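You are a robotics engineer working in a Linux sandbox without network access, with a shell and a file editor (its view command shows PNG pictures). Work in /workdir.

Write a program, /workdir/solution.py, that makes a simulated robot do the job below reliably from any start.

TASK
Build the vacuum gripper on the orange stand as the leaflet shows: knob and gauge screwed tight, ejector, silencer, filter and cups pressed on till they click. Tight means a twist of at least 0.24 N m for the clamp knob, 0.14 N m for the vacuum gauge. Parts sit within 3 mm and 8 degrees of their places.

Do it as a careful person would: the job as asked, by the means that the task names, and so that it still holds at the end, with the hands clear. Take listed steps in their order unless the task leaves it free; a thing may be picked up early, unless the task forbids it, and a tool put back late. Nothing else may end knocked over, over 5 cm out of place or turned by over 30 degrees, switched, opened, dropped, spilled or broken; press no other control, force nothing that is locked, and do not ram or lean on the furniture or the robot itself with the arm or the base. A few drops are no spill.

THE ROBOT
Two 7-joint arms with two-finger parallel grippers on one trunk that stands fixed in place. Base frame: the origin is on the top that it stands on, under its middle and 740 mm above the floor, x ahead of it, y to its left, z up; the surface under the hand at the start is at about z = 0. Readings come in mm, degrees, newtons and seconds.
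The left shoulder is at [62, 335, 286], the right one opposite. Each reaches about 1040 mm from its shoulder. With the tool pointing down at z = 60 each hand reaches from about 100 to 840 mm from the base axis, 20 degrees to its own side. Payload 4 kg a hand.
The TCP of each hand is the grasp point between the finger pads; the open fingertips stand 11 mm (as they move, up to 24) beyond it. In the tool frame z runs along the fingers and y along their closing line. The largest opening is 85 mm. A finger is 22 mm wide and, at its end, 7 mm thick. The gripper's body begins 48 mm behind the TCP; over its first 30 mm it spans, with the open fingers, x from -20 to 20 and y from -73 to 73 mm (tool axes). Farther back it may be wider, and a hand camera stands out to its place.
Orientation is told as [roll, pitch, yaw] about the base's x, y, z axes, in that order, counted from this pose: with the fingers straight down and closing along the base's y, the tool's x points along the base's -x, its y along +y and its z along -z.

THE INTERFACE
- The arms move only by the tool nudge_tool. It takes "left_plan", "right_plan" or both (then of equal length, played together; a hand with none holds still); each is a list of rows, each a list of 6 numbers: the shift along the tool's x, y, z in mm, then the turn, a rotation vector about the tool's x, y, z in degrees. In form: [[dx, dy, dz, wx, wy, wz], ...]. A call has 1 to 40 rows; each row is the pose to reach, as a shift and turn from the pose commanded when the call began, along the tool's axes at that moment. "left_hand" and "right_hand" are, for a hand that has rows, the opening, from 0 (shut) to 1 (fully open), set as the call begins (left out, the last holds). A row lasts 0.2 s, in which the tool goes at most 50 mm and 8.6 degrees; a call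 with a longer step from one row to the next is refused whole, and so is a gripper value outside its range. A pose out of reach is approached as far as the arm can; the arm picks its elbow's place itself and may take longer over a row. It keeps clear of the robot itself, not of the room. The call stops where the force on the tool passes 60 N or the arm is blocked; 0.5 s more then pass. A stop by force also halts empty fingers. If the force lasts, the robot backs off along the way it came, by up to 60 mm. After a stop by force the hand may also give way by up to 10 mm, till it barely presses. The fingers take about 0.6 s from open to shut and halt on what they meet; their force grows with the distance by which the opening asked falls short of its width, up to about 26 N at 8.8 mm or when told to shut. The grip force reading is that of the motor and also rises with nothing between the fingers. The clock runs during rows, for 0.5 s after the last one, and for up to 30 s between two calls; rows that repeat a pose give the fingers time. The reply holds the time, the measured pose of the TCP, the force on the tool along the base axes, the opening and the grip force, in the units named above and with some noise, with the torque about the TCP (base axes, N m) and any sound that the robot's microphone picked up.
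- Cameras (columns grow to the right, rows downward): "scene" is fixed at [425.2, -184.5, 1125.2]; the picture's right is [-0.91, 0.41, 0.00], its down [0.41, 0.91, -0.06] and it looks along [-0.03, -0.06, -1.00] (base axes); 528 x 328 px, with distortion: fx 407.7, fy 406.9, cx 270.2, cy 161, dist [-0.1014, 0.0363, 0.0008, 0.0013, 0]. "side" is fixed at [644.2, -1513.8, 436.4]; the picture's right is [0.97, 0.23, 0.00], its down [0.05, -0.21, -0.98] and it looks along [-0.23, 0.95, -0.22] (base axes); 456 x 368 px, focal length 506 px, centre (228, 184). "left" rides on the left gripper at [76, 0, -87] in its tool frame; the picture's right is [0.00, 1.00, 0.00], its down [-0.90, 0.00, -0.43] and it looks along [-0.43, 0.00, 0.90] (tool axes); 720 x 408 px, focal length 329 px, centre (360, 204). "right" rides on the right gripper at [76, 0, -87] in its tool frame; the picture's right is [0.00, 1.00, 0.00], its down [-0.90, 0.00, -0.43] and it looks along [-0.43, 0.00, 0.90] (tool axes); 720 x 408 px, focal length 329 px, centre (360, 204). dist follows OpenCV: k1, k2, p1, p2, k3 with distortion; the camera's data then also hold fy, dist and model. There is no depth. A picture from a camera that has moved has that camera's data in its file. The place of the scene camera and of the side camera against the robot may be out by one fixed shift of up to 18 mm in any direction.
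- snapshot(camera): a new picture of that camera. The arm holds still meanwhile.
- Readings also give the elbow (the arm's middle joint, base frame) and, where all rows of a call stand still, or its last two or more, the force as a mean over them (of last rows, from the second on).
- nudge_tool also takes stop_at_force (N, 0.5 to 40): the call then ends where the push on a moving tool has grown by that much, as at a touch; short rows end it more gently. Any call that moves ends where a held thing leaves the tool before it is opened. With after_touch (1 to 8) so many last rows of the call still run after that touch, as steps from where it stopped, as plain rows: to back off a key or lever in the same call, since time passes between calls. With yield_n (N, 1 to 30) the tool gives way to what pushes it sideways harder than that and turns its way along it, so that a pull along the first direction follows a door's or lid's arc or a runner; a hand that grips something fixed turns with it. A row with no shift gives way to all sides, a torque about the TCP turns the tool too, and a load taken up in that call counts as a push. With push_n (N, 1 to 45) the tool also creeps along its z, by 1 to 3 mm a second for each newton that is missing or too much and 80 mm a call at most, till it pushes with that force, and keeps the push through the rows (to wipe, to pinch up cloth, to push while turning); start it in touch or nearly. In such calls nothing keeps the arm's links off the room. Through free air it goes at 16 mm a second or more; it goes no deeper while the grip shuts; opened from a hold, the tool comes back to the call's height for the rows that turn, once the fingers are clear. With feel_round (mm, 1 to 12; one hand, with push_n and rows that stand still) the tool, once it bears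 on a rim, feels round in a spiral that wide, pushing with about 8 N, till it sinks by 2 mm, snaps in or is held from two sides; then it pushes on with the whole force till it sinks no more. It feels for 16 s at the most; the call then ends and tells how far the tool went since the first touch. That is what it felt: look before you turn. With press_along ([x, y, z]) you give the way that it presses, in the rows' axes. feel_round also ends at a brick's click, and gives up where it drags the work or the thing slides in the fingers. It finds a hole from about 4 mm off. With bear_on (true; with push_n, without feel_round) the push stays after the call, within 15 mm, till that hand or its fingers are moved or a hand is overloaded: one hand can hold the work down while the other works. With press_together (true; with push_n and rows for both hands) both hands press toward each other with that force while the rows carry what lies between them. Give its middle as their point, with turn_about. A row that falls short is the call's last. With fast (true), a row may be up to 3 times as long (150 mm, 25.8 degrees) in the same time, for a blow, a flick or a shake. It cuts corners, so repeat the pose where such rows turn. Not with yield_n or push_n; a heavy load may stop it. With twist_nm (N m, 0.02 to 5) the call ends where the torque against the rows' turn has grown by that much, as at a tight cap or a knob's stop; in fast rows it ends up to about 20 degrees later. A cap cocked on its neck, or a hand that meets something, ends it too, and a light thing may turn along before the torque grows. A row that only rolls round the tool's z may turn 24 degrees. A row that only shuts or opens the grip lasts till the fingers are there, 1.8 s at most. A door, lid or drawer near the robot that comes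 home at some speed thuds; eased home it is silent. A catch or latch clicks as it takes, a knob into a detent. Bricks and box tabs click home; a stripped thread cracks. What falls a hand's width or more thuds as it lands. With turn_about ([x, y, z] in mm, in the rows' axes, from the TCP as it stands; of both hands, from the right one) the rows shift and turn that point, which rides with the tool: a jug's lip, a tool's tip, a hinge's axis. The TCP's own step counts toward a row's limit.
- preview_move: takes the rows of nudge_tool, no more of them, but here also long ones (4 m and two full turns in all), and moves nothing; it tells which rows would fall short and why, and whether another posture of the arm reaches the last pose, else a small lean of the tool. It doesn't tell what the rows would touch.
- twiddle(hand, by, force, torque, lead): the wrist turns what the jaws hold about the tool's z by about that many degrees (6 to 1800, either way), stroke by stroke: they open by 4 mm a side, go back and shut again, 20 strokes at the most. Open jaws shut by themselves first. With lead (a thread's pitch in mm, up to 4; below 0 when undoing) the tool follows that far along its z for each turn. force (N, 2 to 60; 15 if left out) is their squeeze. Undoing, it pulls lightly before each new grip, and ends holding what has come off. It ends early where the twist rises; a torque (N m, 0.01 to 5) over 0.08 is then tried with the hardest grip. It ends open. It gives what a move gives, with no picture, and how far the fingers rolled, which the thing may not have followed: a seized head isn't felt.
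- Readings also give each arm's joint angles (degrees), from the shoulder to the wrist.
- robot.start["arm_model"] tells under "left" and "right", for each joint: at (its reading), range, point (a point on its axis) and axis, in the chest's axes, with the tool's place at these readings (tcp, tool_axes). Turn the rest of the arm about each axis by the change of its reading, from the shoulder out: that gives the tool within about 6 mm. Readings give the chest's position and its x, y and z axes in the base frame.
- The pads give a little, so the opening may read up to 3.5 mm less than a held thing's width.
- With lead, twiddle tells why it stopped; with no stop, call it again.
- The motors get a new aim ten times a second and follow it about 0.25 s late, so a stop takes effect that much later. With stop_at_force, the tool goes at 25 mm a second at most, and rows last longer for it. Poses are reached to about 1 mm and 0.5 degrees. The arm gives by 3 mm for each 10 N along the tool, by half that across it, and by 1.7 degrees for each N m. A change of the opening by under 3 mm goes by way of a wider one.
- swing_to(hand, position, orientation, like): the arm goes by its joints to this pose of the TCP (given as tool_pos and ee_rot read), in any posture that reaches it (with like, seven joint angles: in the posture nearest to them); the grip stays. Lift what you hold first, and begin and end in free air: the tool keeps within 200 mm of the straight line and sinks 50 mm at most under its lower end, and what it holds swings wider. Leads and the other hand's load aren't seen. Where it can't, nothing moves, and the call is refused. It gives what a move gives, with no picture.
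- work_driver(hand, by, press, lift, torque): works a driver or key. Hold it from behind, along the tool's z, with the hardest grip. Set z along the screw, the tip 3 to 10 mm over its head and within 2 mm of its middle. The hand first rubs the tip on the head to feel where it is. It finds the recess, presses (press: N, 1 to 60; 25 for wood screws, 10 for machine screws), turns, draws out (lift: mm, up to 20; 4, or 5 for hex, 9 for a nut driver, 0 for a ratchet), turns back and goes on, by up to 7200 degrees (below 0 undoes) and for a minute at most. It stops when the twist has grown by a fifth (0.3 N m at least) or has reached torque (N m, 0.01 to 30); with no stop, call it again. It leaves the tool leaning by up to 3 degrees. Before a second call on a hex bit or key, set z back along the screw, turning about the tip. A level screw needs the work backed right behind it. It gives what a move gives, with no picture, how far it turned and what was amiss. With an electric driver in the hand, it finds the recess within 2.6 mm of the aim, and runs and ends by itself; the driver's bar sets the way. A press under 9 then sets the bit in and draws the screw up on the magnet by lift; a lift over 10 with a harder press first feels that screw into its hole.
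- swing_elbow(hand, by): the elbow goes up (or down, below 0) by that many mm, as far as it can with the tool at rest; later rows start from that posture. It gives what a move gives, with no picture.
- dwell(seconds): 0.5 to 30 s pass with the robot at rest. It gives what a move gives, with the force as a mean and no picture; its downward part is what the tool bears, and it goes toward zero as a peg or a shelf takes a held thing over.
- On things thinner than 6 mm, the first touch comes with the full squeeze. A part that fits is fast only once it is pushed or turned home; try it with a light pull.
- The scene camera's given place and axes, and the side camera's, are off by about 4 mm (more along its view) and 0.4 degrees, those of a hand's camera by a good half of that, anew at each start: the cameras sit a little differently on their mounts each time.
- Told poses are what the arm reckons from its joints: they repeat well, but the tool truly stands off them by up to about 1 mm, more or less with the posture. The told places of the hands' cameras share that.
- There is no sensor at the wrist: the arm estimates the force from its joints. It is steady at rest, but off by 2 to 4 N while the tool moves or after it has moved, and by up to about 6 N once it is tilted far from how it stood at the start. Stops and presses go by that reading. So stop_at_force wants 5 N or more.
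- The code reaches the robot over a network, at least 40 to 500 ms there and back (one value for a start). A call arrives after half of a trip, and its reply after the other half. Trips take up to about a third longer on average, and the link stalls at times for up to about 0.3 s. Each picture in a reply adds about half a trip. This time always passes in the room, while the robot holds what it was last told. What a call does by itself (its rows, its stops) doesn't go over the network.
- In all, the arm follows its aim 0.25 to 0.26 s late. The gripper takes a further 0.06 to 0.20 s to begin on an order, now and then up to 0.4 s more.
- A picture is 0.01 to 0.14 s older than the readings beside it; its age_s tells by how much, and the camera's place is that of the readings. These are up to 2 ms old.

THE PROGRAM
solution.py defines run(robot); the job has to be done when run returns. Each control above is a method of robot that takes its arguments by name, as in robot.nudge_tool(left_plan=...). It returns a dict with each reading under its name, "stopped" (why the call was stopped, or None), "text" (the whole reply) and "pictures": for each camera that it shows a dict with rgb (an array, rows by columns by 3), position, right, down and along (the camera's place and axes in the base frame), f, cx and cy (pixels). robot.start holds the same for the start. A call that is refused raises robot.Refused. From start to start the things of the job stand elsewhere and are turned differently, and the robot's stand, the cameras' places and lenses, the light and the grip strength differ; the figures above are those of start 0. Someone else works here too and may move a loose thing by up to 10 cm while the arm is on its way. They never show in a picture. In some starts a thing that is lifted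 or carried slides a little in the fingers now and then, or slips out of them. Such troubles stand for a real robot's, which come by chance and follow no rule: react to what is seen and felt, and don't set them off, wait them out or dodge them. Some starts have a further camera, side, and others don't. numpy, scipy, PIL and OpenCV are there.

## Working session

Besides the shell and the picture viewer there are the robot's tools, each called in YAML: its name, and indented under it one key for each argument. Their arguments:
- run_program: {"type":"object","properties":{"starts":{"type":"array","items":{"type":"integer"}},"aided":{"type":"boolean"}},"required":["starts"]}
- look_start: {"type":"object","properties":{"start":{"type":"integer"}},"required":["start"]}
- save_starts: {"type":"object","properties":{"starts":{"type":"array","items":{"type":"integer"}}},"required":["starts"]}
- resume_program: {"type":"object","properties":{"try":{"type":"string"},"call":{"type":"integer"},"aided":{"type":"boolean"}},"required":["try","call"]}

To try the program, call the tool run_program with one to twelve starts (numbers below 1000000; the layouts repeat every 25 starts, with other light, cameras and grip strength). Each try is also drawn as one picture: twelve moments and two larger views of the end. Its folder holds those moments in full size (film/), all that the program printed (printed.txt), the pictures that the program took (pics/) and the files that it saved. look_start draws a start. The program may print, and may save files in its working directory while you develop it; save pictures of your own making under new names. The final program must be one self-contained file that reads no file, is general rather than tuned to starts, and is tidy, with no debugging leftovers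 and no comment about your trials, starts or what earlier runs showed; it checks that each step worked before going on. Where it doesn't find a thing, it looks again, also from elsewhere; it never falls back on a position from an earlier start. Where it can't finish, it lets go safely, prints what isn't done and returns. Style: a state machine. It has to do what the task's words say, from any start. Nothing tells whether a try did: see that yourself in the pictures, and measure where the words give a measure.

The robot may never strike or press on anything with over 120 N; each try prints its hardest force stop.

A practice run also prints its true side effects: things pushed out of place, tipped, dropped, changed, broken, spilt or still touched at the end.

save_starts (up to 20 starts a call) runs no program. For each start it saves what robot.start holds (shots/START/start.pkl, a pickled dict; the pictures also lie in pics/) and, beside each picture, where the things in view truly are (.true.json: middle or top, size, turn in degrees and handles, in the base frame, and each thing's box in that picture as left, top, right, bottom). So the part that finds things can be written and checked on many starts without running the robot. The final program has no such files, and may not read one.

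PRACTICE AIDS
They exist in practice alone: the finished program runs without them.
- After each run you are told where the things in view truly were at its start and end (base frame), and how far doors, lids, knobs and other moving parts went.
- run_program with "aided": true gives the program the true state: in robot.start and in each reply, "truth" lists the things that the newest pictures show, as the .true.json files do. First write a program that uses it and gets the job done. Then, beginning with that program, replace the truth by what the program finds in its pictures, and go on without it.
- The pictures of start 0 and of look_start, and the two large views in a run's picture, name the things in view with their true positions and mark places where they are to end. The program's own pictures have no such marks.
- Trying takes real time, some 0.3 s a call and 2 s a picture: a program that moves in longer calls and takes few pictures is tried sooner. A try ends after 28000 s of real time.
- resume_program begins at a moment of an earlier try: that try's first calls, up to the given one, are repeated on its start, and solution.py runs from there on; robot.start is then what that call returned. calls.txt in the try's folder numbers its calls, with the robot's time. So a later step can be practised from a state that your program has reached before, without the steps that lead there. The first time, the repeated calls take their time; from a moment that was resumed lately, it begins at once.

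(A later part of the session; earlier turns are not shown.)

```bash
cd /workdir; cat src/f_sight.py src/h_find.py
```

```text
# ---------------------------------------------------------------- pictures

RING = 4.0  # how far round a thing the picture has to show something else


def ramp(values, low, high):
    """Runs from -1 at low to 1 at high."""
    return np.clip((values - low) * (2 / (high - low)) - 1, -1, 1)


def tones(colours):
    """Lightness, and red and blue against green, from the logarithms of colours."""
    return colours.mean(-1), colours[..., 0] - colours[..., 1], colours[..., 2] - colours[..., 1]


class View:
    """A picture of a hand camera. Its hiders are the robot's own parts that stood in front of it."""

    def __init__(self, picture, pose, hiders=()):
        self.rgb = picture["rgb"]
        self.size = np.array(self.rgb.shape[1::-1])
        self.focal, self.centre = picture["f"], np.array([picture["cx"], picture["cy"]], float)
        self.pose, self.hiders = pose, list(hiders)
        self.tool = self.paints = self.cover = self.ground = None

    @cached_property
    def image(self):
        return cv2.GaussianBlur(self.rgb.astype(np.float32), (0, 0), 0.6)

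    @property
    def eye(self):
        return self.pose[:3, 3]

    def project(self, points):
        local = (points - self.eye) @ self.pose[:3, :3]
        return self.centre + self.focal * local[..., :2] / np.maximum(local[..., 2:], 1.0)

    def rays(self, pixels):
        flat = (np.asarray(pixels, float) - self.centre) / self.focal
        return unit(np.concatenate([flat, np.ones_like(flat[..., :1])], -1) @ self.pose[:3, :3].T)

    def contains(self, pixels, border=3):
        return ((pixels > border) & (pixels < self.size - 1 - border)).all(-1)

    def shows(self, points, hiders=()):
        """Which points are in the picture with nothing in front of them."""
        shown = self.contains(self.project(points))
        offsets = points[shown] - self.eye
        depth, _ = cast_all([*self.hiders, *hiders], self.eye, unit(offsets))
        shown[shown] = depth > np.linalg.norm(offsets, axis=1) - 0.7
        return shown

    def table_colour(self):
        """The logarithm of the colour that prevails on the table right in front of the robot."""
        points = grid(np.arange(100, 400, 6), np.arange(-400, 400, 6), [0.0])
        columns, rows = self.project(points[self.shows(points)]).astype(int).T
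        colours = np.log(self.image[rows, columns] + 6)
        return np.median(colours - colours[:, 1:2], axis=0) + np.median(colours[:, 1])

    def judge_paints(self, table_colour):
        """Rates each pixel from -1 to 1 for each paint, by its colour against the table around it."""
        colours = np.log(self.image + 6) - table_colour.astype(np.float32)
        coarse = cv2.resize(colours, tuple(self.size // 6), interpolation=cv2.INTER_AREA)
        local = np.zeros_like(coarse)
        for width in (40, 10):
            light, red, blue = tones(coarse - local)
            plain = ((np.hypot(red, blue) < 0.07) & (np.abs(light) < 0.2 + width / 80)).astype(np.float32)
            total = cv2.GaussianBlur(coarse * plain[..., None], (0, 0), width) + 0.02 * local
            local = total / (cv2.GaussianBlur(plain, (0, 0), width)[..., None] + 0.02)
        light, red, blue = tones(colours - cv2.resize(local, tuple(self.size)))
        rules = {
            TABLE: (ramp(np.hypot(red, blue) + 0.1 * np.minimum(light, 0), 0.11, 0.05), ramp(light, -0.9, -0.6)),
            WOOD: (ramp(red, 0.05, 0.13), ramp(red, 0.45, 0.33), ramp(blue + red, -0.25, -0.12), ramp(blue, 0, -0.06)),
            ORANGE: (ramp(red, 0.28, 0.42), ramp(blue + red, -0.1, 0.1), 0.4 + 0.6 * ramp(blue + red, 0.72, 0.58)),
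            RED: (ramp(red, 0.3, 0.5), ramp(blue + red, 0.1, 0.3), 0.5 + 0.5 * ramp(blue + red, 0.45, 0.62)),
            BLUE: (ramp(blue, 0.27, 0.42), ramp(light, -1.1, -0.8)),
            GREEN: (ramp(red, -0.15, -0.3), ramp(blue, 0.15, 0)),
            BRASS: (ramp(blue + red, -0.12, -0.28), ramp(red, -0.2, -0.05)),
            BLACK: (ramp(light - 2 * np.clip(blue, 0, 0.15), -0.6, -0.9), ramp(red, 0.35, 0.2), ramp(blue, -0.4, -0.2)),
            WHITE: (ramp(blue - red + 0.2 * np.maximum(light, 0), 0.06, 0.14), ramp(light, -0.75, -0.45),
                    ramp(np.abs(blue), 0.33, 0.25), ramp(np.abs(red), 0.25, 0.17)),
            SHINY: (0 * light,)}
        self.paints = np.stack([np.min(rules[paint], axis=0) for paint in sorted(rules)]).astype(np.float32)

    def window(self, body, margin=0.0):
        """The corners of a box of pixels round the body."""
        corners = body.shape.middle + (body.shape.half + margin) * grid(*[(-1, 1)] * 3)
        pixels = self.project(carry(body.pose, corners))
        return pixels.min(0), pixels.max(0)

    def expect(self, bodies):
        """Notes for every other pixel how far off these bodies or the hiders are, and their paint."""
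        self.cover = np.full(self.size[::-1] // 2, np.inf, np.float32)
        self.ground = np.full(self.size[::-1] // 2, TABLE, np.uint8)
        for body in [*self.hiders, *bodies]:
            self.expect_also(body)

    def expect_also(self, body):
        low, high = (np.clip(corner / 2 + edge, 0, self.size // 2).astype(int)
                     for corner, edge in zip(self.window(body), (0, 1)))
        columns, rows = grid(np.arange(low[0], high[0]), np.arange(low[1], high[1])).T
        depth, paint = body.cast(self.eye, self.rays(2 * np.c_[columns, rows] + 0.5))
        first = depth < self.cover[rows, columns]
        self.cover[rows[first], columns[first]], self.ground[rows[first], columns[first]] = depth[first], paint[first]

    def gains(self, pixels, paint, depth):
        """How much better than the expected paints the pixels fit this one, and the most that they could."""
        columns, rows = np.moveaxis(np.clip(pixels + 0.5, 0, self.size - 1).astype(int), -1, 0)
        ground = self.ground[rows // 2, columns // 2]
        counts = self.contains(pixels, 1) & (self.cover[rows // 2, columns // 2] > depth) & (ground != paint)
        gain = (self.paints[paint, rows, columns] - self.paints[ground, rows, columns]) / 2
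        return gain * counts, np.where((ground == SHINY) | (paint == SHINY), 0.5, 1.0) * counts

    def rate(self, body, offsets, samples):
        """Per offset of the body, for its own pixels and for those round it: gain, weight in sight, whole weight."""
        sums = np.zeros((len(offsets), 2, 3))
        low, high = self.window(body, RING)
        distance = np.linalg.norm(body.middle - self.eye)
        if (high < 0).any() or (low > self.size).any() or (high - low).max() > 3 * self.size[0]:
            return sums
        step = max(1.0, math.sqrt(np.prod(high - low)) / samples)
        axes = [np.arange(a, b, step) for a, b in zip(low.round(), high)]
        pixels = grid(*axes)
        rays = self.rays(pixels)
        depth, paint = body.cast(self.eye, rays)
        weight = np.where(paint == SHINY, 0.4, 1.0)
        white = paint == WHITE
        if white.any():
            facing_up = body.distance(self.eye + rays[white] * depth[white, None] + 0.5 * UP) / 0.5
            weight[white] = np.clip(2 * facing_up - 0.4, 0.1, 1)
        width = 2 * max(1, round(RING * self.focal / distance / step)) + 1
        spread = cv2.dilate(paint.astype(np.uint8).reshape(len(axes[0]), -1), np.ones((width, width), np.uint8)).ravel()
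        moves = self.project(body.middle + offsets)[:, None] - self.project(body.middle)
        own, ring = paint > 0, (paint == 0) & (spread > 0)
        gain, most = self.gains(pixels[own] + moves, paint[own], depth[own] - 1)
        sums[:, 0] = np.c_[gain @ weight[own], most @ weight[own], np.full(len(offsets), weight[own].sum())]
        gain, most = self.gains(pixels[ring] + moves, spread[ring], distance - body.shape.half.min())
        sums[:, 1] = np.c_[-gain.sum(1), most.sum(1), np.full(len(offsets), ring.sum())]
        return sums * step ** 2

    def nearest_edges(self, pixels, normals, reach):
        """How far along each normal the picture has an edge, and how much that edge counts."""
        steps = np.arange(-reach - 1, reach + 1.01, 0.5)
        profile = 0
        for aside in (-1, 0, 1):
            places = pixels + aside * normals[:, ::-1] * (1, -1)
            places = (places[:, None] + normals[:, None] * steps[:, None]).astype(np.float32)
            profile += cv2.remap(self.image, places, None, cv2.INTER_CUBIC, borderMode=cv2.BORDER_REPLICATE) / 3
        slope = np.linalg.norm(profile[:, 2:] - profile[:, :-2], axis=2)
        before, peak, after, steps = slope[:, :-2], slope[:, 1:-1], slope[:, 2:], steps[2:-2]
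        merit = ((peak >= after) & (peak > before)) * np.sqrt(peak) * np.exp(-0.5 * (steps / reach) ** 2)
        best = np.arange(len(pixels)), merit.argmax(1)
        bend = np.minimum(before[best] - 2 * peak[best] + after[best], -1e-6)
        offsets = steps[best[1]] + np.clip(0.25 * (before[best] - after[best]) / bend, -0.5, 0.5)
        return offsets, np.clip((peak[best] - 3) / 15, 0, 1) * (merit[best] > 0)


def edge_equations(view, bodies, hiders, anchor, reach):
    """Per visible edge point: its pixels per step of the anchor, its offset and its weight."""
    edges = []
    for body in bodies:
        found = body.shape.edges(carry(inverse(body.pose), view.eye))
        edges.append(np.c_[carry(body.pose, found[:, :3]), found[:, 3:] @ body.pose[:3, :3].T])
    edges = np.vstack(edges)
    points, directions = np.hsplit(edges[view.shows(edges[:, :3], [*bodies, *hiders])], 2)
    if not len(points):
        return np.zeros((0, 8))
    pixels = view.project(points)
    normals = unit(view.project(points + 0.1 * directions) - pixels)[:, ::-1] * (1, -1)
    axes = anchor[:3, :3].T
    moves = [*axes, *(np.radians(np.cross(axis, points - anchor[:3, 3])) for axis in axes)]
    rates = [((view.project(points + 0.01 * move) - pixels) * normals).sum(1) * 100 for move in moves]
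    return np.column_stack([*rates, *view.nearest_edges(pixels, normals, reach)])


def fit_edges(views, bodies, spread, reaches, hiders=(), anchor=None):
    """Moves the bodies as one till their edges lie on those in the views.

    The spread tells how far they may be expected to shift and turn, in the anchor's axes.
    Returns the move, as a pose to put in front of theirs, and the share of the edges that were found.
    """
    anchor = bodies[0].pose if anchor is None else anchor
    stiffness = np.diag(1 / np.maximum(spread, 1e-3) ** 2)
    total, move, share = np.zeros(6), np.eye(4), 0.0
    for reach in reaches:
        moved = [Body(body.shape, move @ body.pose) for body in bodies]
        rows = np.vstack([edge_equations(view, moved, hiders, move @ anchor, reach) for view in views])
        if len(rows) < 8:
            return move, 0.0
        rates, offsets, weights = rows[:, :6], rows[:, 6], rows[:, 7]
        step = np.zeros(6)
        for _ in range(8):
            trust = weights / (1 + (4 * (rates @ step - offsets) / reach) ** 2)
            step = np.linalg.solve(rates.T @ (trust[:, None] * rates) + stiffness,
                                   rates.T @ (trust * offsets) - stiffness @ total)
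        total += step
        move = anchor @ shift(*total[:3]) @ turn(*total[3:]) @ inverse(anchor)
        share = float(np.mean(np.sqrt(weights) * (np.abs(rates @ step - offsets) < 0.8)))
    return move, share


def calibrate_lens(pictures):
    """The camera's true pose in the tool's axes, from where the open fingers show in its pictures."""
    pads = Body(pad_shape(FULL_OPENING), np.eye(4))
    move, _ = fit_edges([View(picture, LENS) for picture in pictures], [pads], (2.5, 2.5, 5, 0.2, 0.2, 0.2),
                        (16, 12, 8, 6, 4, 3, 2, 2, 1.5), anchor=LENS)
    return inverse(move) @ LENS


# ---------------------------------------------------------------- finding things

CELL = 3.0
MAP_X, MAP_Y = np.arange(-150, 850, CELL), np.arange(-850, 850, CELL)
GOOD, CERTAIN = 0.5, 0.68

BOARD = Shape([box(0, 305, 210, 0.6, SHINY)])
FOOT = Shape([box(0, 2, 210, 96.5, SHINY, y=96.5, edges="")])
WALL = Shape([box(0, 1500, 1500, 200, SHINY, y=393, edges="")])


def leaflet_bodies(pose):
    """The leaflet, its foot and the wall, from the middle of its bottom edge; y points at the wall."""
    return [Body(BOARD, pose @ turn(x=-30)), Body(FOOT, pose), Body(WALL, pose)]


def find_leaflet(views, stand):
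    """The leaflet's pose: that which best parts the table from what stands behind it."""
    eyes, rays, table = [], [], []
    for view in views:
        pixels = grid(*(np.arange(5, size, 9) for size in view.size))
        pixels = pixels[np.isinf(view.cover[pixels[:, 1] // 2, pixels[:, 0] // 2])]
        eyes.append(np.tile(view.eye, (len(pixels), 1)))
        rays.append(view.rays(pixels))
        table.append(view.paints[[TABLE, WOOD]][:, pixels[:, 1], pixels[:, 0]].max(0))
    eyes, rays, table = np.vstack(eyes) - stand.pose[:3, 3], np.vstack(rays), np.concatenate(table)
    floor = eyes - rays * eyes[:, 2:] / rays[:, 2:]
    lean = turn(x=-30)[:3, :3]

    def merit(yaw, back, asides):
        axes = turn(z=yaw)[:3, :3]
        x, y, _ = (floor @ axes - (0, back, 0)).T
        start, way = (eyes @ axes - (0, back, 0)) @ lean, rays @ axes @ lean
        across, _, height = (start - way * start[:, 1:2] / way[:, 1:2]).T
        across = np.where((way[:, 1] > 0) & (height < 305), across, np.inf)
        hidden = (y > 193) | (y > 0) & ((np.abs(x - asides[:, None]) < 210) | (np.abs(across - asides[:, None]) < 210))
        return -(hidden @ (table + 0.3))

    best = np.array([-90.0, 150.0, 0.0])
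    for steps, counts in (((6, 20, 20), (13, 5, 10)), ((2, 6, 6), (3, 3, 3)), ((0.7, 2, 2), (2, 2, 2))):
        yaws, backs, asides = (middle + step * np.arange(-n, n + 1) for middle, step, n in zip(best, steps, counts))
        merits = [merit(yaw, back, asides) for yaw, back in grid(yaws, backs)]
        best = grid(yaws, backs, asides)[np.argmax(merits)]
    return shift(*stand.pose[:2, 3]) @ turn(z=best[0]) @ shift(best[2], best[1])


def map_table(views):
    """For each cell of the map: how far it lies inside the outline of what the views show of the table."""
    points = grid(MAP_X, MAP_Y, [0.0])
    gain, most = np.sum([view.gains(view.project(points), BLUE, np.linalg.norm(points - view.eye, axis=1) - 15)
                         for view in views], axis=0)
    bare = (gain < -0.7 * most).astype(np.uint8).reshape(len(MAP_X), -1)
    count, labels, sizes, _ = cv2.connectedComponentsWithStats(cv2.erode(bare, np.ones((3, 3), np.uint8)))
    inside = np.zeros_like(bare)
    if count > 1:
        cv2.fillConvexPoly(inside, cv2.convexHull(np.argwhere(labels == 1 + sizes[1:, 4].argmax())[:, ::-1]), 1)
    return CELL * cv2.distanceTransform(inside, cv2.DIST_L2, 5)


def spots(views, kind, region, level):
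    """Places within the region where a paint of this kind shows that nothing known accounts for, best first."""
    (x, y), radius = region
    xs, ys = MAP_X[np.abs(MAP_X - x) < radius + 60], MAP_Y[np.abs(MAP_Y - y) < radius + 60]
    found = []
    for paint, height, size in kind.marks:
        points = grid(xs, ys, [level + height])
        total, count = np.zeros((2, len(xs), len(ys)))
        for view in views:
            distance = np.linalg.norm(points - view.eye, axis=1)
            gain, most = view.gains(view.project(points), paint, distance - 15)
            total += (np.maximum(gain, 0) / distance ** 3).reshape(total.shape)
            count += ((most > 0) / distance ** 3).reshape(total.shape)
        inner, outer = (cv2.GaussianBlur(total, (0, 0), size * part / CELL)
                        / (cv2.GaussianBlur(count, (0, 0), size * part / CELL) + 1e-10) for part in (0.5, 1.5))
        merit = (inner - 1.2 * outer) * (count > 0)
        width = 2 * int(size / CELL) + 1
        for i, j in np.argwhere((merit > 0.04) & (merit == cv2.dilate(merit, np.ones((width, width), np.uint8)))):
            if apart((xs[i], ys[j]), (x, y)) < radius:
                found.append((merit[i, j], xs[i], ys[j]))
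    return [np.array(spot[1:]) for spot in sorted(found, reverse=True)]


def resting(kind, place, yaw, tilt, level=0.0):
    """The pose of a thing that rests with its middle over the place. Its x is the side that is uppermost."""
    pose = turn(z=yaw) @ turn(y=-tilt)
    middle = carry(pose, kind.shape.middle)
    return shift(place[0] - middle[0], place[1] - middle[1], level + kind.shape.depth_along(-pose[2, :3])) @ pose


@dataclass
class Ground:
    """What things may stand on: a level plane and the furniture on it."""
    level: float
    furniture: list

    def levels(self, kind, place, doubt):
        """The heights that a thing may stand on, whose place is known to within the doubt."""
        levels = {self.level}
        for support in self.furniture if kind.width and not self.level else ():
            x, y, _ = carry(inverse(support.pose), (*place[:2], 0))
            base, post = support.shape.solids[:2]
            outside = max(abs(x) - base.a, abs(y) - base.b)
            if support.kind is REST and kind is WASHER and math.hypot(x, y) < 8 + doubt:
                return {post.z1}
            if outside < -doubt:
                return {base.z1}
            if outside < doubt:
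                levels.add(base.z1)
        return levels


def qualities(views, body, offsets, slack=False):
    """From 0 to 1, how well the views show the body at each of a square of offsets.

    With slack, each view may put the body one offset further, since no two of them agree exactly.
    """
    rated = np.array([view.rate(body, offsets, 24) for view in views])
    if slack and len(views) > 1:
        side, steps = math.isqrt(len(offsets)), grid((0, -1, 1), (0, -1, 1))
        for sums in rated:
            gain = np.pad(sums[:, :, 0].sum(1).reshape(side, side), 1, constant_values=-np.inf)
            choice = np.argmax([np.roll(gain, -step, (0, 1))[1:-1, 1:-1].ravel() for step in steps], axis=0)
            sums[:] = (sums + 2 * sums[np.arange(len(offsets)) + steps[choice] @ (side, 1)]) / 3
    gain, seen = rated[..., 0].sum(0), rated[..., 1].sum(0)
    whole = rated[rated[:, :, 0, 1].max(1).argmax(), ..., 2]
    shares = gain / (np.maximum(seen, (0.65, 0.5) * whole) + 10)
    return 0.7 * shares.min(1) + 0.3 * shares.max(1)


def best_fit(views, kind, place, tilt, level):
    """The thing of this kind and tilt that best fits the views near the place."""
    span = 360 / (kind.sides or (2 if kind is SLEEVE and tilt == LYING else 1))
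    yaw_step = 15 if kind.sides else {0: 0, LEANING: 45, INVERTED: 0}.get(tilt, 30)
    yaws = np.arange(0, span, yaw_step or span)
    step, count = max(3.0, kind.shape.reach / 12), 4 if kind.shape.reach < 60 else 6
    for stage in range(3):
        offsets = grid(*[step * np.arange(-count, count + 1)] * 2, [0.0])
        rated = np.array([qualities(views, Body(kind.shape, resting(kind, place, yaw, tilt, level)), offsets, stage > 0)
                          for yaw in yaws])
        turned, moved = np.unravel_index(rated.argmax(), rated.shape)
        place, yaw, quality = place + offsets[moved, :2], yaws[turned], rated.max()
        if quality < 0.15:
            break
        step, count, yaw_step = max(step / 2, 1.0), 3 - stage, yaw_step / 2
        yaws = np.unique(yaw + yaw_step * np.arange(-1, 2))
    return Thing.at(kind, resting(kind, place, yaw, tilt, level), quality)


def polish(views, thing, hiders):
    """Brings a thing's edges onto those in the views, and tells what share of them it found."""
    tilt = tilt_of(thing.pose)
    lean = 8 if 5 < tilt < 45 else 0
    yaw = 6 if thing.kind.sides or 45 < tilt < 135 else 0
    scale = max(view.focal / np.linalg.norm(view.eye - thing.middle) for view in views)
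    move, share = fit_edges(views, [thing], (3, 3, 0.5 + lean / 3, lean, lean, yaw),
                            (1.5 + 2 * scale, 1.5 + scale, 2, 1.5), hiders, shift(*thing.middle))
    thing.pose = move @ thing.pose
    return share


def key_merit(views, kind, pose, hiders):
    """How clearly the views show the holes and pins that tell a thing's sides apart, where this pose has them."""
    key, rest = (Body(Shape(solids), pose) for solids in (kind.shape.solids[-kind.keys:], kind.shape.solids[:-kind.keys]))
    rows = np.vstack([edge_equations(view, [key], [rest, *hiders], pose, 2) for view in views])
    return float(np.sum(rows[:, 7] * (np.abs(rows[:, 6]) < 1.2)) / (len(rows) + 20))


def orient(views, thing, hiders):
    """The thing with its edges fitted, and turned by its sides till its holes and pins are where the views show them."""
    kind, options = thing.kind, []
    for yaw in range(0, 360, 360 // kind.sides if kind.keys else 360):
        for slide in (0, -8, 8) if kind is FRAME else (0,):
            option = Thing.at(kind, thing.pose @ turn(z=yaw) @ shift(slide))
            option.quality = (thing.quality + polish(views, option, hiders)) / 2
            options.append(option)
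    return max(options, key=lambda option: option.quality + (kind.keys and key_merit(views, kind, option.pose, hiders)))


def recognise(views, kind, place, ground, hiders):
    """The thing of this kind that best fits the views near the place, however it lies, by its paints and its edges."""
    point = np.r_[place, ground.level + 10]
    views = sorted((view for view in views if view.contains(view.project(point), -40)),
                   key=lambda view: np.linalg.norm(view.eye - point))[:4]
    best, promise = Thing.at(kind, shift(*point), 0.0), 0.0
    for tilt in kind.tilts if views else ():
        for level in ground.levels(kind, place, 14):
            thing = best_fit(views, kind, place, tilt, level)
            promise = max(promise, thing.quality)
            if thing.quality > 0.3:
                thing = orient(views, thing, hiders)
                thing.quality -= {0: 0.0, LEANING: 0.07}.get(tilt, 0.02)
                thing.quality -= 0.08 * (level not in ground.levels(kind, thing.middle, 3))
                thing.quality -= 0.03 * max(-2 - clearance(thing.balls(), ground.furniture), 0)
                best = max(best, thing, key=lambda thing: thing.quality)
        if promise < 0.05 or best.quality > 0.78:
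            break
    return best
```

```bash
cd /workdir; cat src/i_world.py src/j_plan.py
```

```text
# ---------------------------------------------------------------- what is where

EVERYWHERE = ((300.0, 0.0), 850.0)
TABLE_TOP = Body(Shape([box(-400, 0, 2000, 2000, TABLE)]), np.eye(4))
MAST = [Body(Shape([drum(0, 84, 60, SHINY), box(80, 114, 110, 32, SHINY, x=-22)]), np.eye(4)),
        Body(Shape([drum(0, 900, 26, SHINY)]), shift(0, 0, 100) @ turn(y=-18))]
ARM_BASE = Shape([drum(0, 160, 50, SHINY), drum(160, 340, 56, SHINY)])


def levelled(pose, height):
    return shift(pose[0, 3], pose[1, 3], height) @ turn(z=heading(pose[:, 0]))


class World:
    """What the robot has seen of its table, and how many steps of the leaflet are done."""

    def __init__(self, arms):
        self.room = [*MAST, *(Body(ARM_BASE, shift(*arm.chain.shoulder[:2])) for arm in arms)]
        self.furniture, self.loose = [], []
        self.stand = self.leaflet = self.frame_pose = None
        self.inland_map = np.zeros((len(MAP_X), len(MAP_Y)))
        self.done = 0

    def seat(self, step):
        """The pose of a step's part once it is home."""
        on_stand = self.stand.pose @ shift(*LEAFLET[1].place)
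        frame_pose = on_stand if self.frame_pose is None else self.frame_pose
        if step.kind is FRAME:
            return frame_pose
        return (self.stand.pose if step.base is STAND else frame_pose) @ shift(*step.place)

    def assembly(self, steps):
        return [Thing.at(step.kind, self.seat(step)) for step in LEAFLET[:steps]]

    def bodies(self, without=None):
        return [*self.room, *self.furniture, *self.assembly(self.done), *(p for p in self.loose if p is not without)]

    def missing(self, held=None):
        """How many of each kind are still needed and not known to be anywhere."""
        return (Counter(step.kind for step in LEAFLET[self.done:])
                - Counter(part.kind for part in [*self.loose, held] if part))

    def inland(self, places):
        """How far inside the table's edge these places are."""
        cells = (np.asarray(places)[..., :2] - (MAP_X[0], MAP_Y[0])) / CELL
        rows, columns = np.moveaxis(np.clip(cells, 0, np.array(self.inland_map.shape) - 1).astype(int), -1, 0)
        return self.inland_map[rows, columns]

    def expect(self, views, held=None):
        for view in views:
            view.expect([*self.bodies(), *filter(None, [held])])

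    def detect(self, views, wanted, region, level=0.0, least=GOOD):
        """Finds the wanted number of each kind in the region, or one more if it is plain; the views then expect them."""
        ground, known, candidates, found = Ground(level, self.furniture), self.bodies(), [], []
        for kind, count in wanted.items():
            tried = []
            for place in [p for p in spots(views, kind, region, level) if self.inland(p) > 4][:2 * count + 4]:
                if sum(thing.quality > CERTAIN for thing in tried) >= max(count, 1):
                    break
                if all(apart(place, thing.middle) > kind.shape.half[1] or thing.quality < GOOD for thing in tried):
                    tried.append(recognise(views, kind, place, ground, known))
                    tried[-1].quality -= 0.1 * (not kind.sides and clearance(tried[-1].balls(), self.room) < 12)
            candidates += tried
        for thing in sorted(candidates, key=lambda thing: -thing.quality):
            count = sum(other.kind is thing.kind for other in found)
            if (thing.quality > (least if count < wanted[thing.kind] else CERTAIN) and count <= wanted[thing.kind]
                    and clearance(thing.balls(), [*known, *found]) > -5):
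                found.append(thing)
        for view, thing in itertools.product(views, found):
            view.expect_also(thing)
        return found

    def find_stand(self, views):
        """Finds the stand and the leaflet behind it, and tells whether that worked."""
        self.expect(views)
        self.inland_map = map_table(views)
        self.furniture = self.detect(views, {STAND: 1}, EVERYWHERE)
        if self.furniture:
            self.stand = self.furniture[0]
            pose = find_leaflet(views, self.stand)
            move, _ = fit_edges(views, leaflet_bodies(pose)[:1], (6, 6, 0, 0, 0, 1.5), (6, 4, 3, 2), anchor=pose)
            self.leaflet = move @ pose
            self.room += leaflet_bodies(self.leaflet)
        return bool(self.furniture)

    def find_furniture(self, views):
        """Finds the trays, and which way the stand is turned; its pin is likeliest away from the leaflet."""
        self.expect(views)
        polish(views, self.stand, self.room)
        for kind in (WIDE_TRAY, NARROW_TRAY, REST):
            self.furniture += self.detect(views, {kind: 1}, EVERYWHERE, least=0.35)
        self.stand.pose = max((self.stand.pose @ turn(z=yaw) for yaw in range(0, 360, 90)), key=lambda pose: (
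            key_merit(views, STAND, pose, self.room) + 0.1 * pose[:, 1] @ self.leaflet[:, 1]))

    def confirm(self, view, part):
        """Whether a close view agrees with where the part is thought to be. If so, the part is fitted to it."""
        others = self.bodies(part)
        view.expect(others)
        gain, seen, whole = view.rate(part, np.zeros((1, 3)), 24)[0, 0]
        if seen < 0.3 * whole:
            return gain >= 0
        offsets = grid(*[np.arange(-6, 6.1, 1.5)] * 2, [0.0])
        rated = qualities([view], part, offsets) - 0.02 * np.linalg.norm(offsets, axis=1)
        fits = [replace(part, pose=shift(*offset) @ part.pose) for offset in (np.zeros(3), offsets[rated.argmax()])]
        shares = [polish([view], fit, others) for fit in fits]
        quality = (rated.max() + max(shares)) / 2
        if quality < 0.45 + 0.1 * seen / whole or quality < 0.75 and quality + 0.06 < recognise(
                [view], part.kind, part.middle[:2], Ground(0.0, self.furniture), others).quality:
            return False
        part.pose, part.quality = fits[np.argmax(shares)].pose, quality
        return True

    def update(self, views, region, held=None):
        """Forgets the loose parts that the views miss, and adds those that have turned up in the region."""
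        loose, self.loose = self.loose, []
        self.expect(views, held)
        offsets = grid(*[np.arange(-4.0, 5, 2)] * 2, [0.0])
        for part in loose:
            gain, _, whole = np.array([view.rate(part, offsets, 16)[:, 0] for view in views]).T
            if gain.sum(1).max() >= -0.1 * whole.max():
                self.loose.append(part)
        for view, part in itertools.product(views, self.loose):
            view.expect_also(part)
        missing = self.missing(held)
        kinds = dict.fromkeys(step.kind for step in LEAFLET[self.done:])
        self.loose += self.detect(views, {kind: 1 for kind in kinds if kind.sides and missing[kind]}, region)
        self.loose += self.detect(views, {kind: missing[kind] for kind in kinds if not kind.sides}, region)

    def find_fallen(self, views):
        """Adds the missing parts that have fallen onto what is built so far."""
        tier = min(self.done, 2)
        support, level = [self.stand, *self.assembly(tier)][-1], LEAFLET[tier].place[2]
        self.expect(views)
        found = self.detect(views, self.missing(), (self.stand.middle[:2], 120), level, least=0.62)
        self.loose += [part for part in found if support.distance([(*part.middle[:2], level)])[0] < 2]

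    def refit(self, view, steps, hiders=()):
        """Fits the stand, and the frame if it is among so many steps, to a close view of them."""
        reaches, mounted = (8, 5, 3, 2, 1.5), self.assembly(steps)
        self.stand.pose, self.frame_pose = levelled(self.stand.pose, 0), None
        move, _ = fit_edges([view], [self.stand], (1.5, 1.5, 0.6, 0, 0, 0.7), reaches, [*mounted, *self.loose, *hiders])
        self.stand.pose = move @ self.stand.pose
        if steps > 1:
            pose = levelled(mounted[1].pose, LEAFLET[1].place[2])
            move, _ = fit_edges([view], [Body(FRAME.shape, pose)], (2, 2, 0.6, 0, 0, 3), (12, *reaches),
                                [*mounted[2:], *hiders])
            self.frame_pose = move @ pose

    def measure(self, view, step):
        """The share of its edges that the view shows of the step's part on its pin, and its height over its seat."""
        fits = []
        for height in np.arange(0, step.entry + 3, 5):
            move, share = fit_edges([view], [Body(step.kind.shape, lifted(self.seat(step), height))],
                                    (0.6, 0.6, 3, 0, 0, 3 * bool(step.kind.sides)), (6, 4, 3, 2, 1.5), self.bodies())
            fits.append((share - 0.05 * (height > 0), height + move[2, 3]))
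        return max(fits)


# ---------------------------------------------------------------- planning

LOOK_RISE = 62.0   # the hand looks at a part from this high above its grasp
HOVER = 9.0        # and at a pin with the part this high above it
OVER = turn(z=180)


@dataclass(eq=False)
class Plan:
    """One trip of a part: to its step of the leaflet or, with no step, to another place on the table."""
    arm: Arm
    part: Thing
    start: np.ndarray   # the part's pose, rolled to suit the hold
    hold: np.ndarray    # the tool's pose in the part's axes
    opening: float
    tilt: float         # of the part when it is put down
    cost: float
    goal: np.ndarray = None
    step: Step = None

    @property
    def grasp(self):
        return self.start @ self.hold


def wide_opening(kind):
    """The opening for a look at a part, which keeps the fingers out of the picture."""
    return min(max(kind.width + 20, 56), FULL_OPENING)


def tip_height(tool, opening):
    return carry(tool, grid((-11, 11), (-opening / 2 - 7, opening / 2 + 7), [tip_length(opening)]))[:, 2].min()


def straight_hold(kind):
    return shift(z=kind.tip + tip_length(kind.width)) @ DOWNWARD


@cache
def slanted_hold(kind, slant, tilt, goal):
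    """The best hold at a slant to the part's axis whose fingertips clear the table at both tilts, or None."""
    if slant == 0:
        return straight_hold(kind)
    tips = grid(np.arange(-12.0, 13), [0.0], np.arange(-4, kind.shape.height + 5))
    across, _, upward = turn(y=slant)[:3, :3].T
    clear = np.ones(len(tips), bool)
    for rest in (tilt, goal):
        up = turn(y=rest)[:3, 2]
        clear &= tips @ up - 11 * abs(across @ up) > (-3 if kind is WASHER else 1.6) - kind.shape.depth_along(-up)
    band = grid([0.0], [0.0], np.linspace(*kind.band, 12)) - tips[:, None]
    depth = np.minimum(band @ upward, 11 - np.abs(band @ across))
    contact = clear * (np.clip(depth / 3, 0, 1) + np.clip(depth / 100, 0, 1)).mean(1)
    if contact.max() * np.ptp(kind.band) < 2.5:
        return None
    return shift(*tips[contact.argmax()]) @ turn(y=slant) @ DOWNWARD @ shift(z=-tip_length(kind.width))


def ways_to_hold(part, slants):
    """Yields the part's pose, rolled or turned end for end where that looks the same, a hold and the tilt it leads to."""
    kind, tilt = part.kind, tilt_of(part.pose)
    lying = 45 < tilt < 135
    rolls = [0] if lying else np.arange(0, 360, 360 / (kind.sides or 24))
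    poses = [part.pose]
    if kind is SLEEVE and lying:
        poses.append(part.pose @ shift(z=kind.shape.height) @ turn(x=180))
    for slant in slants:
        goal = 0 if slant <= 50 else LYING
        hold = slanted_hold(kind, slant, round(tilt) if tilt > 45 else 0, goal) if abs(slant - tilt) < 53 else None
        for pose, roll in itertools.product(poses, rolls) if hold is not None else ():
            for side in (hold, hold @ OVER) if slant else (hold,):
                yield (pose, turn(z=roll) @ side, goal) if kind.sides else (pose @ turn(z=roll), side, goal)


class Planner:
    """Chooses grasps, and places for the parts, that the arms can reach without touching anything else."""

    def __init__(self, arms, world):
        self.arms, self.world = arms, world
        self.parking = {}
        self.failures = []

    def other(self, arm):
        return self.arms[arm is self.arms[0]]

    def choose_parking(self):
        """For each arm, the pose farthest to its side that keeps clear of the wall."""
        for arm in self.arms:
            poses = [arm.beside_shoulder(outward, 260, 480) for outward in (70, 40, 10, -20, -50)]
            hand = hand_balls(FULL_OPENING)
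            self.parking[arm] = max(poses, key=lambda pose: clearance(carry_balls(pose, hand), self.world.room, 50))

    def obstacles(self, arm, without=None, steps=0):
        """All that the arm has to keep clear of, with the other arm parked and at least so many steps done."""
        other = self.other(arm)
        return [*self.world.bodies(without), *self.world.assembly(steps)[self.world.done:],
                *other.bodies(other.chain.solve(self.parking[other]))]

    def blame(self, arm, tool):
        """How often this pose of the tool, or one that is only rolled from it, has led to trouble."""
        ways = [difference(pose, tool) for culprit, pose in self.failures if culprit is arm]
        return sum(1.0 if abs(way[5]) < 35 else 0.4 for way in ways if np.linalg.norm(way[:5]) < 15)

    def leeway(self, arm, tool, opening, obstacles, rise=LOOK_RISE, top_opening=None):
        """The gap round the hand as it comes straight down to the pose; below zero where it can't."""
        joints = [arm.chain.solve(lifted(tool, height)) for height in (0, rise)]
        if min(map(arm.chain.slack, joints)) < 5 or tip_height(tool, opening) < 0.4 or self.blame(arm, tool) >= 2:
            return -1.0
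        hand = hand_balls(opening)
        balls = [arm.balls(joints[0], hand), arm.balls(joints[1], hand_balls(top_opening or opening)),
                 *(carry_balls(lifted(tool, height), hand) for height in np.arange(8, rise, 14))]
        bulky = balls[0][balls[0][:, 3] > 12]
        slabs = [body for body in obstacles if body in self.world.furniture]
        balls = np.vstack(balls)
        return min(clearance(balls, [body for body in obstacles if body not in slabs], 12) - 1.5,
                   2 * clearance(balls, slabs, 6) - 1, (bulky[:, 2] - bulky[:, 3]).min() - 6)

    def effort(self, arm, tool):
        """A small cost for a long way from where the arm is, and a large one for a pose that failed before."""
        way = difference(arm.aim, tool)
        cost = min(np.linalg.norm(way[:2]) / 60, 2) + min(np.linalg.norm(way[3:]) / 20, 1)
        cost += np.abs(arm.chain.solve(tool) - arm.read("joint angles")).max() / 100
        cost += max(15 - arm.chain.slack(arm.chain.solve(tool)), 0) / 3
        return cost + 12 * self.blame(arm, tool)

    def grasps(self, part, slants, arms=None, steps=0):
        """Yields the ways to pick the part up."""
        width = part.kind.width
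        for arm in arms or self.arms:
            obstacles = self.obstacles(arm, part, steps)
            for pose, hold, tilt in ways_to_hold(part, slants):
                tool = pose @ hold
                if not arm.reaches(tool) or clearance(carry_balls(tool, hand_balls(width + 14)), [part]) < 3:
                    continue
                for play in (14, 8):
                    gap = self.leeway(arm, tool, width + play, obstacles, top_opening=wide_opening(part.kind))
                    if gap > (2 if play > 8 else 0):
                        hidden = not arm.outlook(lifted(tool, LOOK_RISE)).shows(part.middle[None], obstacles)[0]
                        cost = self.effort(arm, tool) - gap + (14 - play) + angle_between(tool[:3, 2], -UP) / 10
                        yield Plan(arm, part, pose, hold, width + play, tilt, cost + 8 * hidden - 10 * part.quality)
                        break

    def mounting(self, arm, step, hold):
        """The best pose to bring a part that is held like this home in, or None."""
        seat, obstacles = self.world.seat(step), self.obstacles(arm, steps=LEAFLET.index(step))
        options = []
        for yaw in [0] if step.kind.sides else range(0, 360, 15):
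            tool = seat @ turn(z=yaw) @ hold
            gap = self.leeway(arm, lifted(tool, 2), step.kind.width + 10, obstacles, step.entry + HOVER)
            if gap > 0:
                outside = apart(carry(tool, LENS[:3, 3]), self.world.stand.middle) / 40
                options.append((self.effort(arm, tool) + outside - gap, yaw))
        return seat @ turn(z=min(options)[1]) if options else None

    def mount(self, parts, step, steps=0, arms=None):
        """Yields the plans that take one of the parts straight to its step, best first."""
        plans = [plan for part in parts if tilt_of(part.pose) < 45 for plan in self.grasps(part, [0], arms, steps)]
        goals = {}
        for plan in sorted(plans, key=lambda plan: plan.cost):
            key = plan.arm, plan.hold.tobytes()
            if key not in goals:
                goals[key] = self.mounting(plan.arm, step, plan.hold)
            if goals[key] is not None:
                yield replace(plan, goal=goals[key], step=step)

    def free_place(self, plan, avoid=()):
        """A pose on the open table, far from what is to be avoided, from which the plan's part can go on, or None."""
        kind, world, steps = plan.part.kind, self.world, len(LEAFLET)
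        obstacles = self.obstacles(plan.arm, plan.part, steps)
        places = grid(np.arange(110.0, 600, 20), np.arange(-600.0, 600, 20), [25.0])
        free = np.min([body.distance(places + height * UP) for body in obstacles for height in (-20, 30)], axis=0)
        free = np.min([free, *(body.distance(places) - 35 for body in avoid)], axis=0)
        free = np.minimum(free - kind.shape.half[:2].min(), world.inland(places) - 90)
        costs = np.linalg.norm(places - plan.part.middle, axis=1) + np.linalg.norm(places - world.stand.middle, axis=1)
        costs -= 5 * np.minimum(free, 60)
        step = next(step for step in LEAFLET[world.done:] if step.kind is kind)
        mounters = [arm for arm in self.arms if kind.sides or self.mounting(arm, step, straight_hold(kind)) is not None]
        for place in places[free > 24][np.argsort(costs[free > 24])][:200]:
            for yaw in heading(plan.start[:, 1]) - 90 + np.array([0, 30, -30, 60, -60, 90, -90, 135, -135, 180]):
                goal = resting(kind, place, yaw, plan.tilt)
                there = Thing.at(kind, goal)
                goal = lifted(goal, max(0.5 - tip_height(goal @ plan.hold, kind.width), 0))
                tool = goal @ plan.hold
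                if (self.leeway(plan.arm, tool, plan.opening, obstacles) > 5 and self.effort(plan.arm, tool) < 12
                        and clearance(there.balls(), obstacles) > 18):
                    onward = (self.grasps(there, [40, 50], None, steps) if plan.tilt
                              else self.mount([there], step, steps, mounters))
                    if any(later.opening > kind.width + 8 and later.arm.reaches(later.grasp, 12) for later in onward):
                        return goal
                    if not plan.tilt and not kind.sides:
                        break
        return None

    def move(self, part, avoid=()):
        """A plan that puts the part on the open table, upright or a stage nearer to that, or None."""
        for slants in ([0], [15, 30, 40, 50], [130, 140], [90, 70, 110]):
            tried = set()
            for plan in sorted(self.grasps(part, slants), key=lambda plan: plan.cost):
                key = plan.arm, round(tilt_of(plan.hold)), plan.hold[2, 0] > 0
                if key not in tried:
                    tried.add(key)
                    plan.goal = self.free_place(plan, avoid)
                    if plan.goal is not None:
                        return plan
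        return None

    def in_the_way(self, part):
        """Whether the part would hinder the plate or the frame, or be hard to get at once they are on."""
        if part.kind.sides or apart(part.middle, self.world.stand.middle) > 230:
            return False
        if clearance(part.balls(), self.world.assembly(2)) < 22:
            return True
        steps = max(index for index, step in enumerate(LEAFLET) if step.kind is part.kind)
        slants = [0] if tilt_of(part.pose) < 45 else [40, 50, 130, 140]

        def widest(steps):
            return max((self.leeway(plan.arm, plan.grasp, part.kind.width + 14, self.obstacles(plan.arm, part, steps))
                        for plan in self.grasps(part, slants, steps=steps)), default=-1)

        later = widest(steps)
        return later < 6 and later < widest(0) - 0.5

    def next_plan(self):
        """What to carry next: a part that is in the way, the next step's part, or one that hinders its grasp."""
        world, step = self.world, LEAFLET[self.world.done]
        if step.kind in (PLATE, FRAME):
            nearest = sorted(world.loose, key=lambda part: min(apart(part.middle, arm.aim[:2, 3]) for arm in self.arms))
            plan = next(filter(None, map(self.move, filter(self.in_the_way, nearest))), None)
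            if plan:
                return plan
        parts = [part for part in world.loose if part.kind is step.kind]
        crowded = [*parts, Thing.at(step.kind, world.seat(step))] if parts else []
        neighbours = [other for other in world.loose if other not in parts and clearance(other.balls(), crowded, 50) < 50]
        plans = itertools.chain(self.mount(parts, step), map(self.move, parts),
                                (self.move(other, crowded) for other in neighbours))
        return next(filter(None, plans), None)

    def lookouts(self, region, height, views):
        """Yields arms and poses to look from, till the views, which the caller adds to, show the region well."""
        (x, y), radius = region
        spacing = min(radius / 7, 35)
        cells = grid(np.arange(x - radius, x + radius, spacing), np.arange(y - radius, y + radius, spacing), [16.0])
        reach = np.min([np.linalg.norm(cells - arm.chain.shoulder, axis=1) for arm in self.arms], axis=0)
        fixed = [*self.world.room, *self.world.furniture, *self.world.assembly(self.world.done)]
        open_cells = np.min([body.distance(cells) for body in fixed], axis=0) > 5
        cells = cells[(np.linalg.norm(cells[:, :2] - (x, y), axis=1) < radius) & (reach < 790) & (cells[:, 0] > -40)
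                      & open_cells & (carry(inverse(self.world.leaflet), cells)[:, 1] < 193)]

        def sight(view):
            near = np.clip(2.6 - np.linalg.norm(cells - view.eye, axis=1) / (0.65 * (height + 87)), 0, 1)
            return near * view.shows(cells, fixed)

        options, stride = [], min(radius, 150)
        for arm in self.arms:
            obstacles = self.obstacles(arm)
            for px, py, yaw in grid(np.arange(130, 600, stride), np.arange(-570, 600, stride), range(0, 360, 45)):
                pose = shift(px, py, height) @ turn(z=yaw) @ DOWNWARD
                if (apart((px, py), (x, y)) < radius + 60 and arm.reaches(pose, 12) and clearance(
                        arm.balls(arm.chain.solve(pose), hand_balls(FULL_OPENING)), obstacles, 40) >= 40):
                    options.append((arm, pose, sight(arm.outlook(pose))))
        for _ in range(10):
            seen = sum(map(sight, views), np.zeros(len(cells)))
            need = np.clip(1.7 - seen, 0, None) * np.where(self.world.inland(cells) > 0, 1, np.clip(0.5 - seen, 0, 1))
            gains = [np.minimum(need, adds) @ need / (1 + self.effort(arm, pose) / 8) for arm, pose, adds in options]
            if max(gains, default=0) < 0.008 * len(cells) + 1:
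                return
            yield options.pop(int(np.argmax(gains)))[:2]
```

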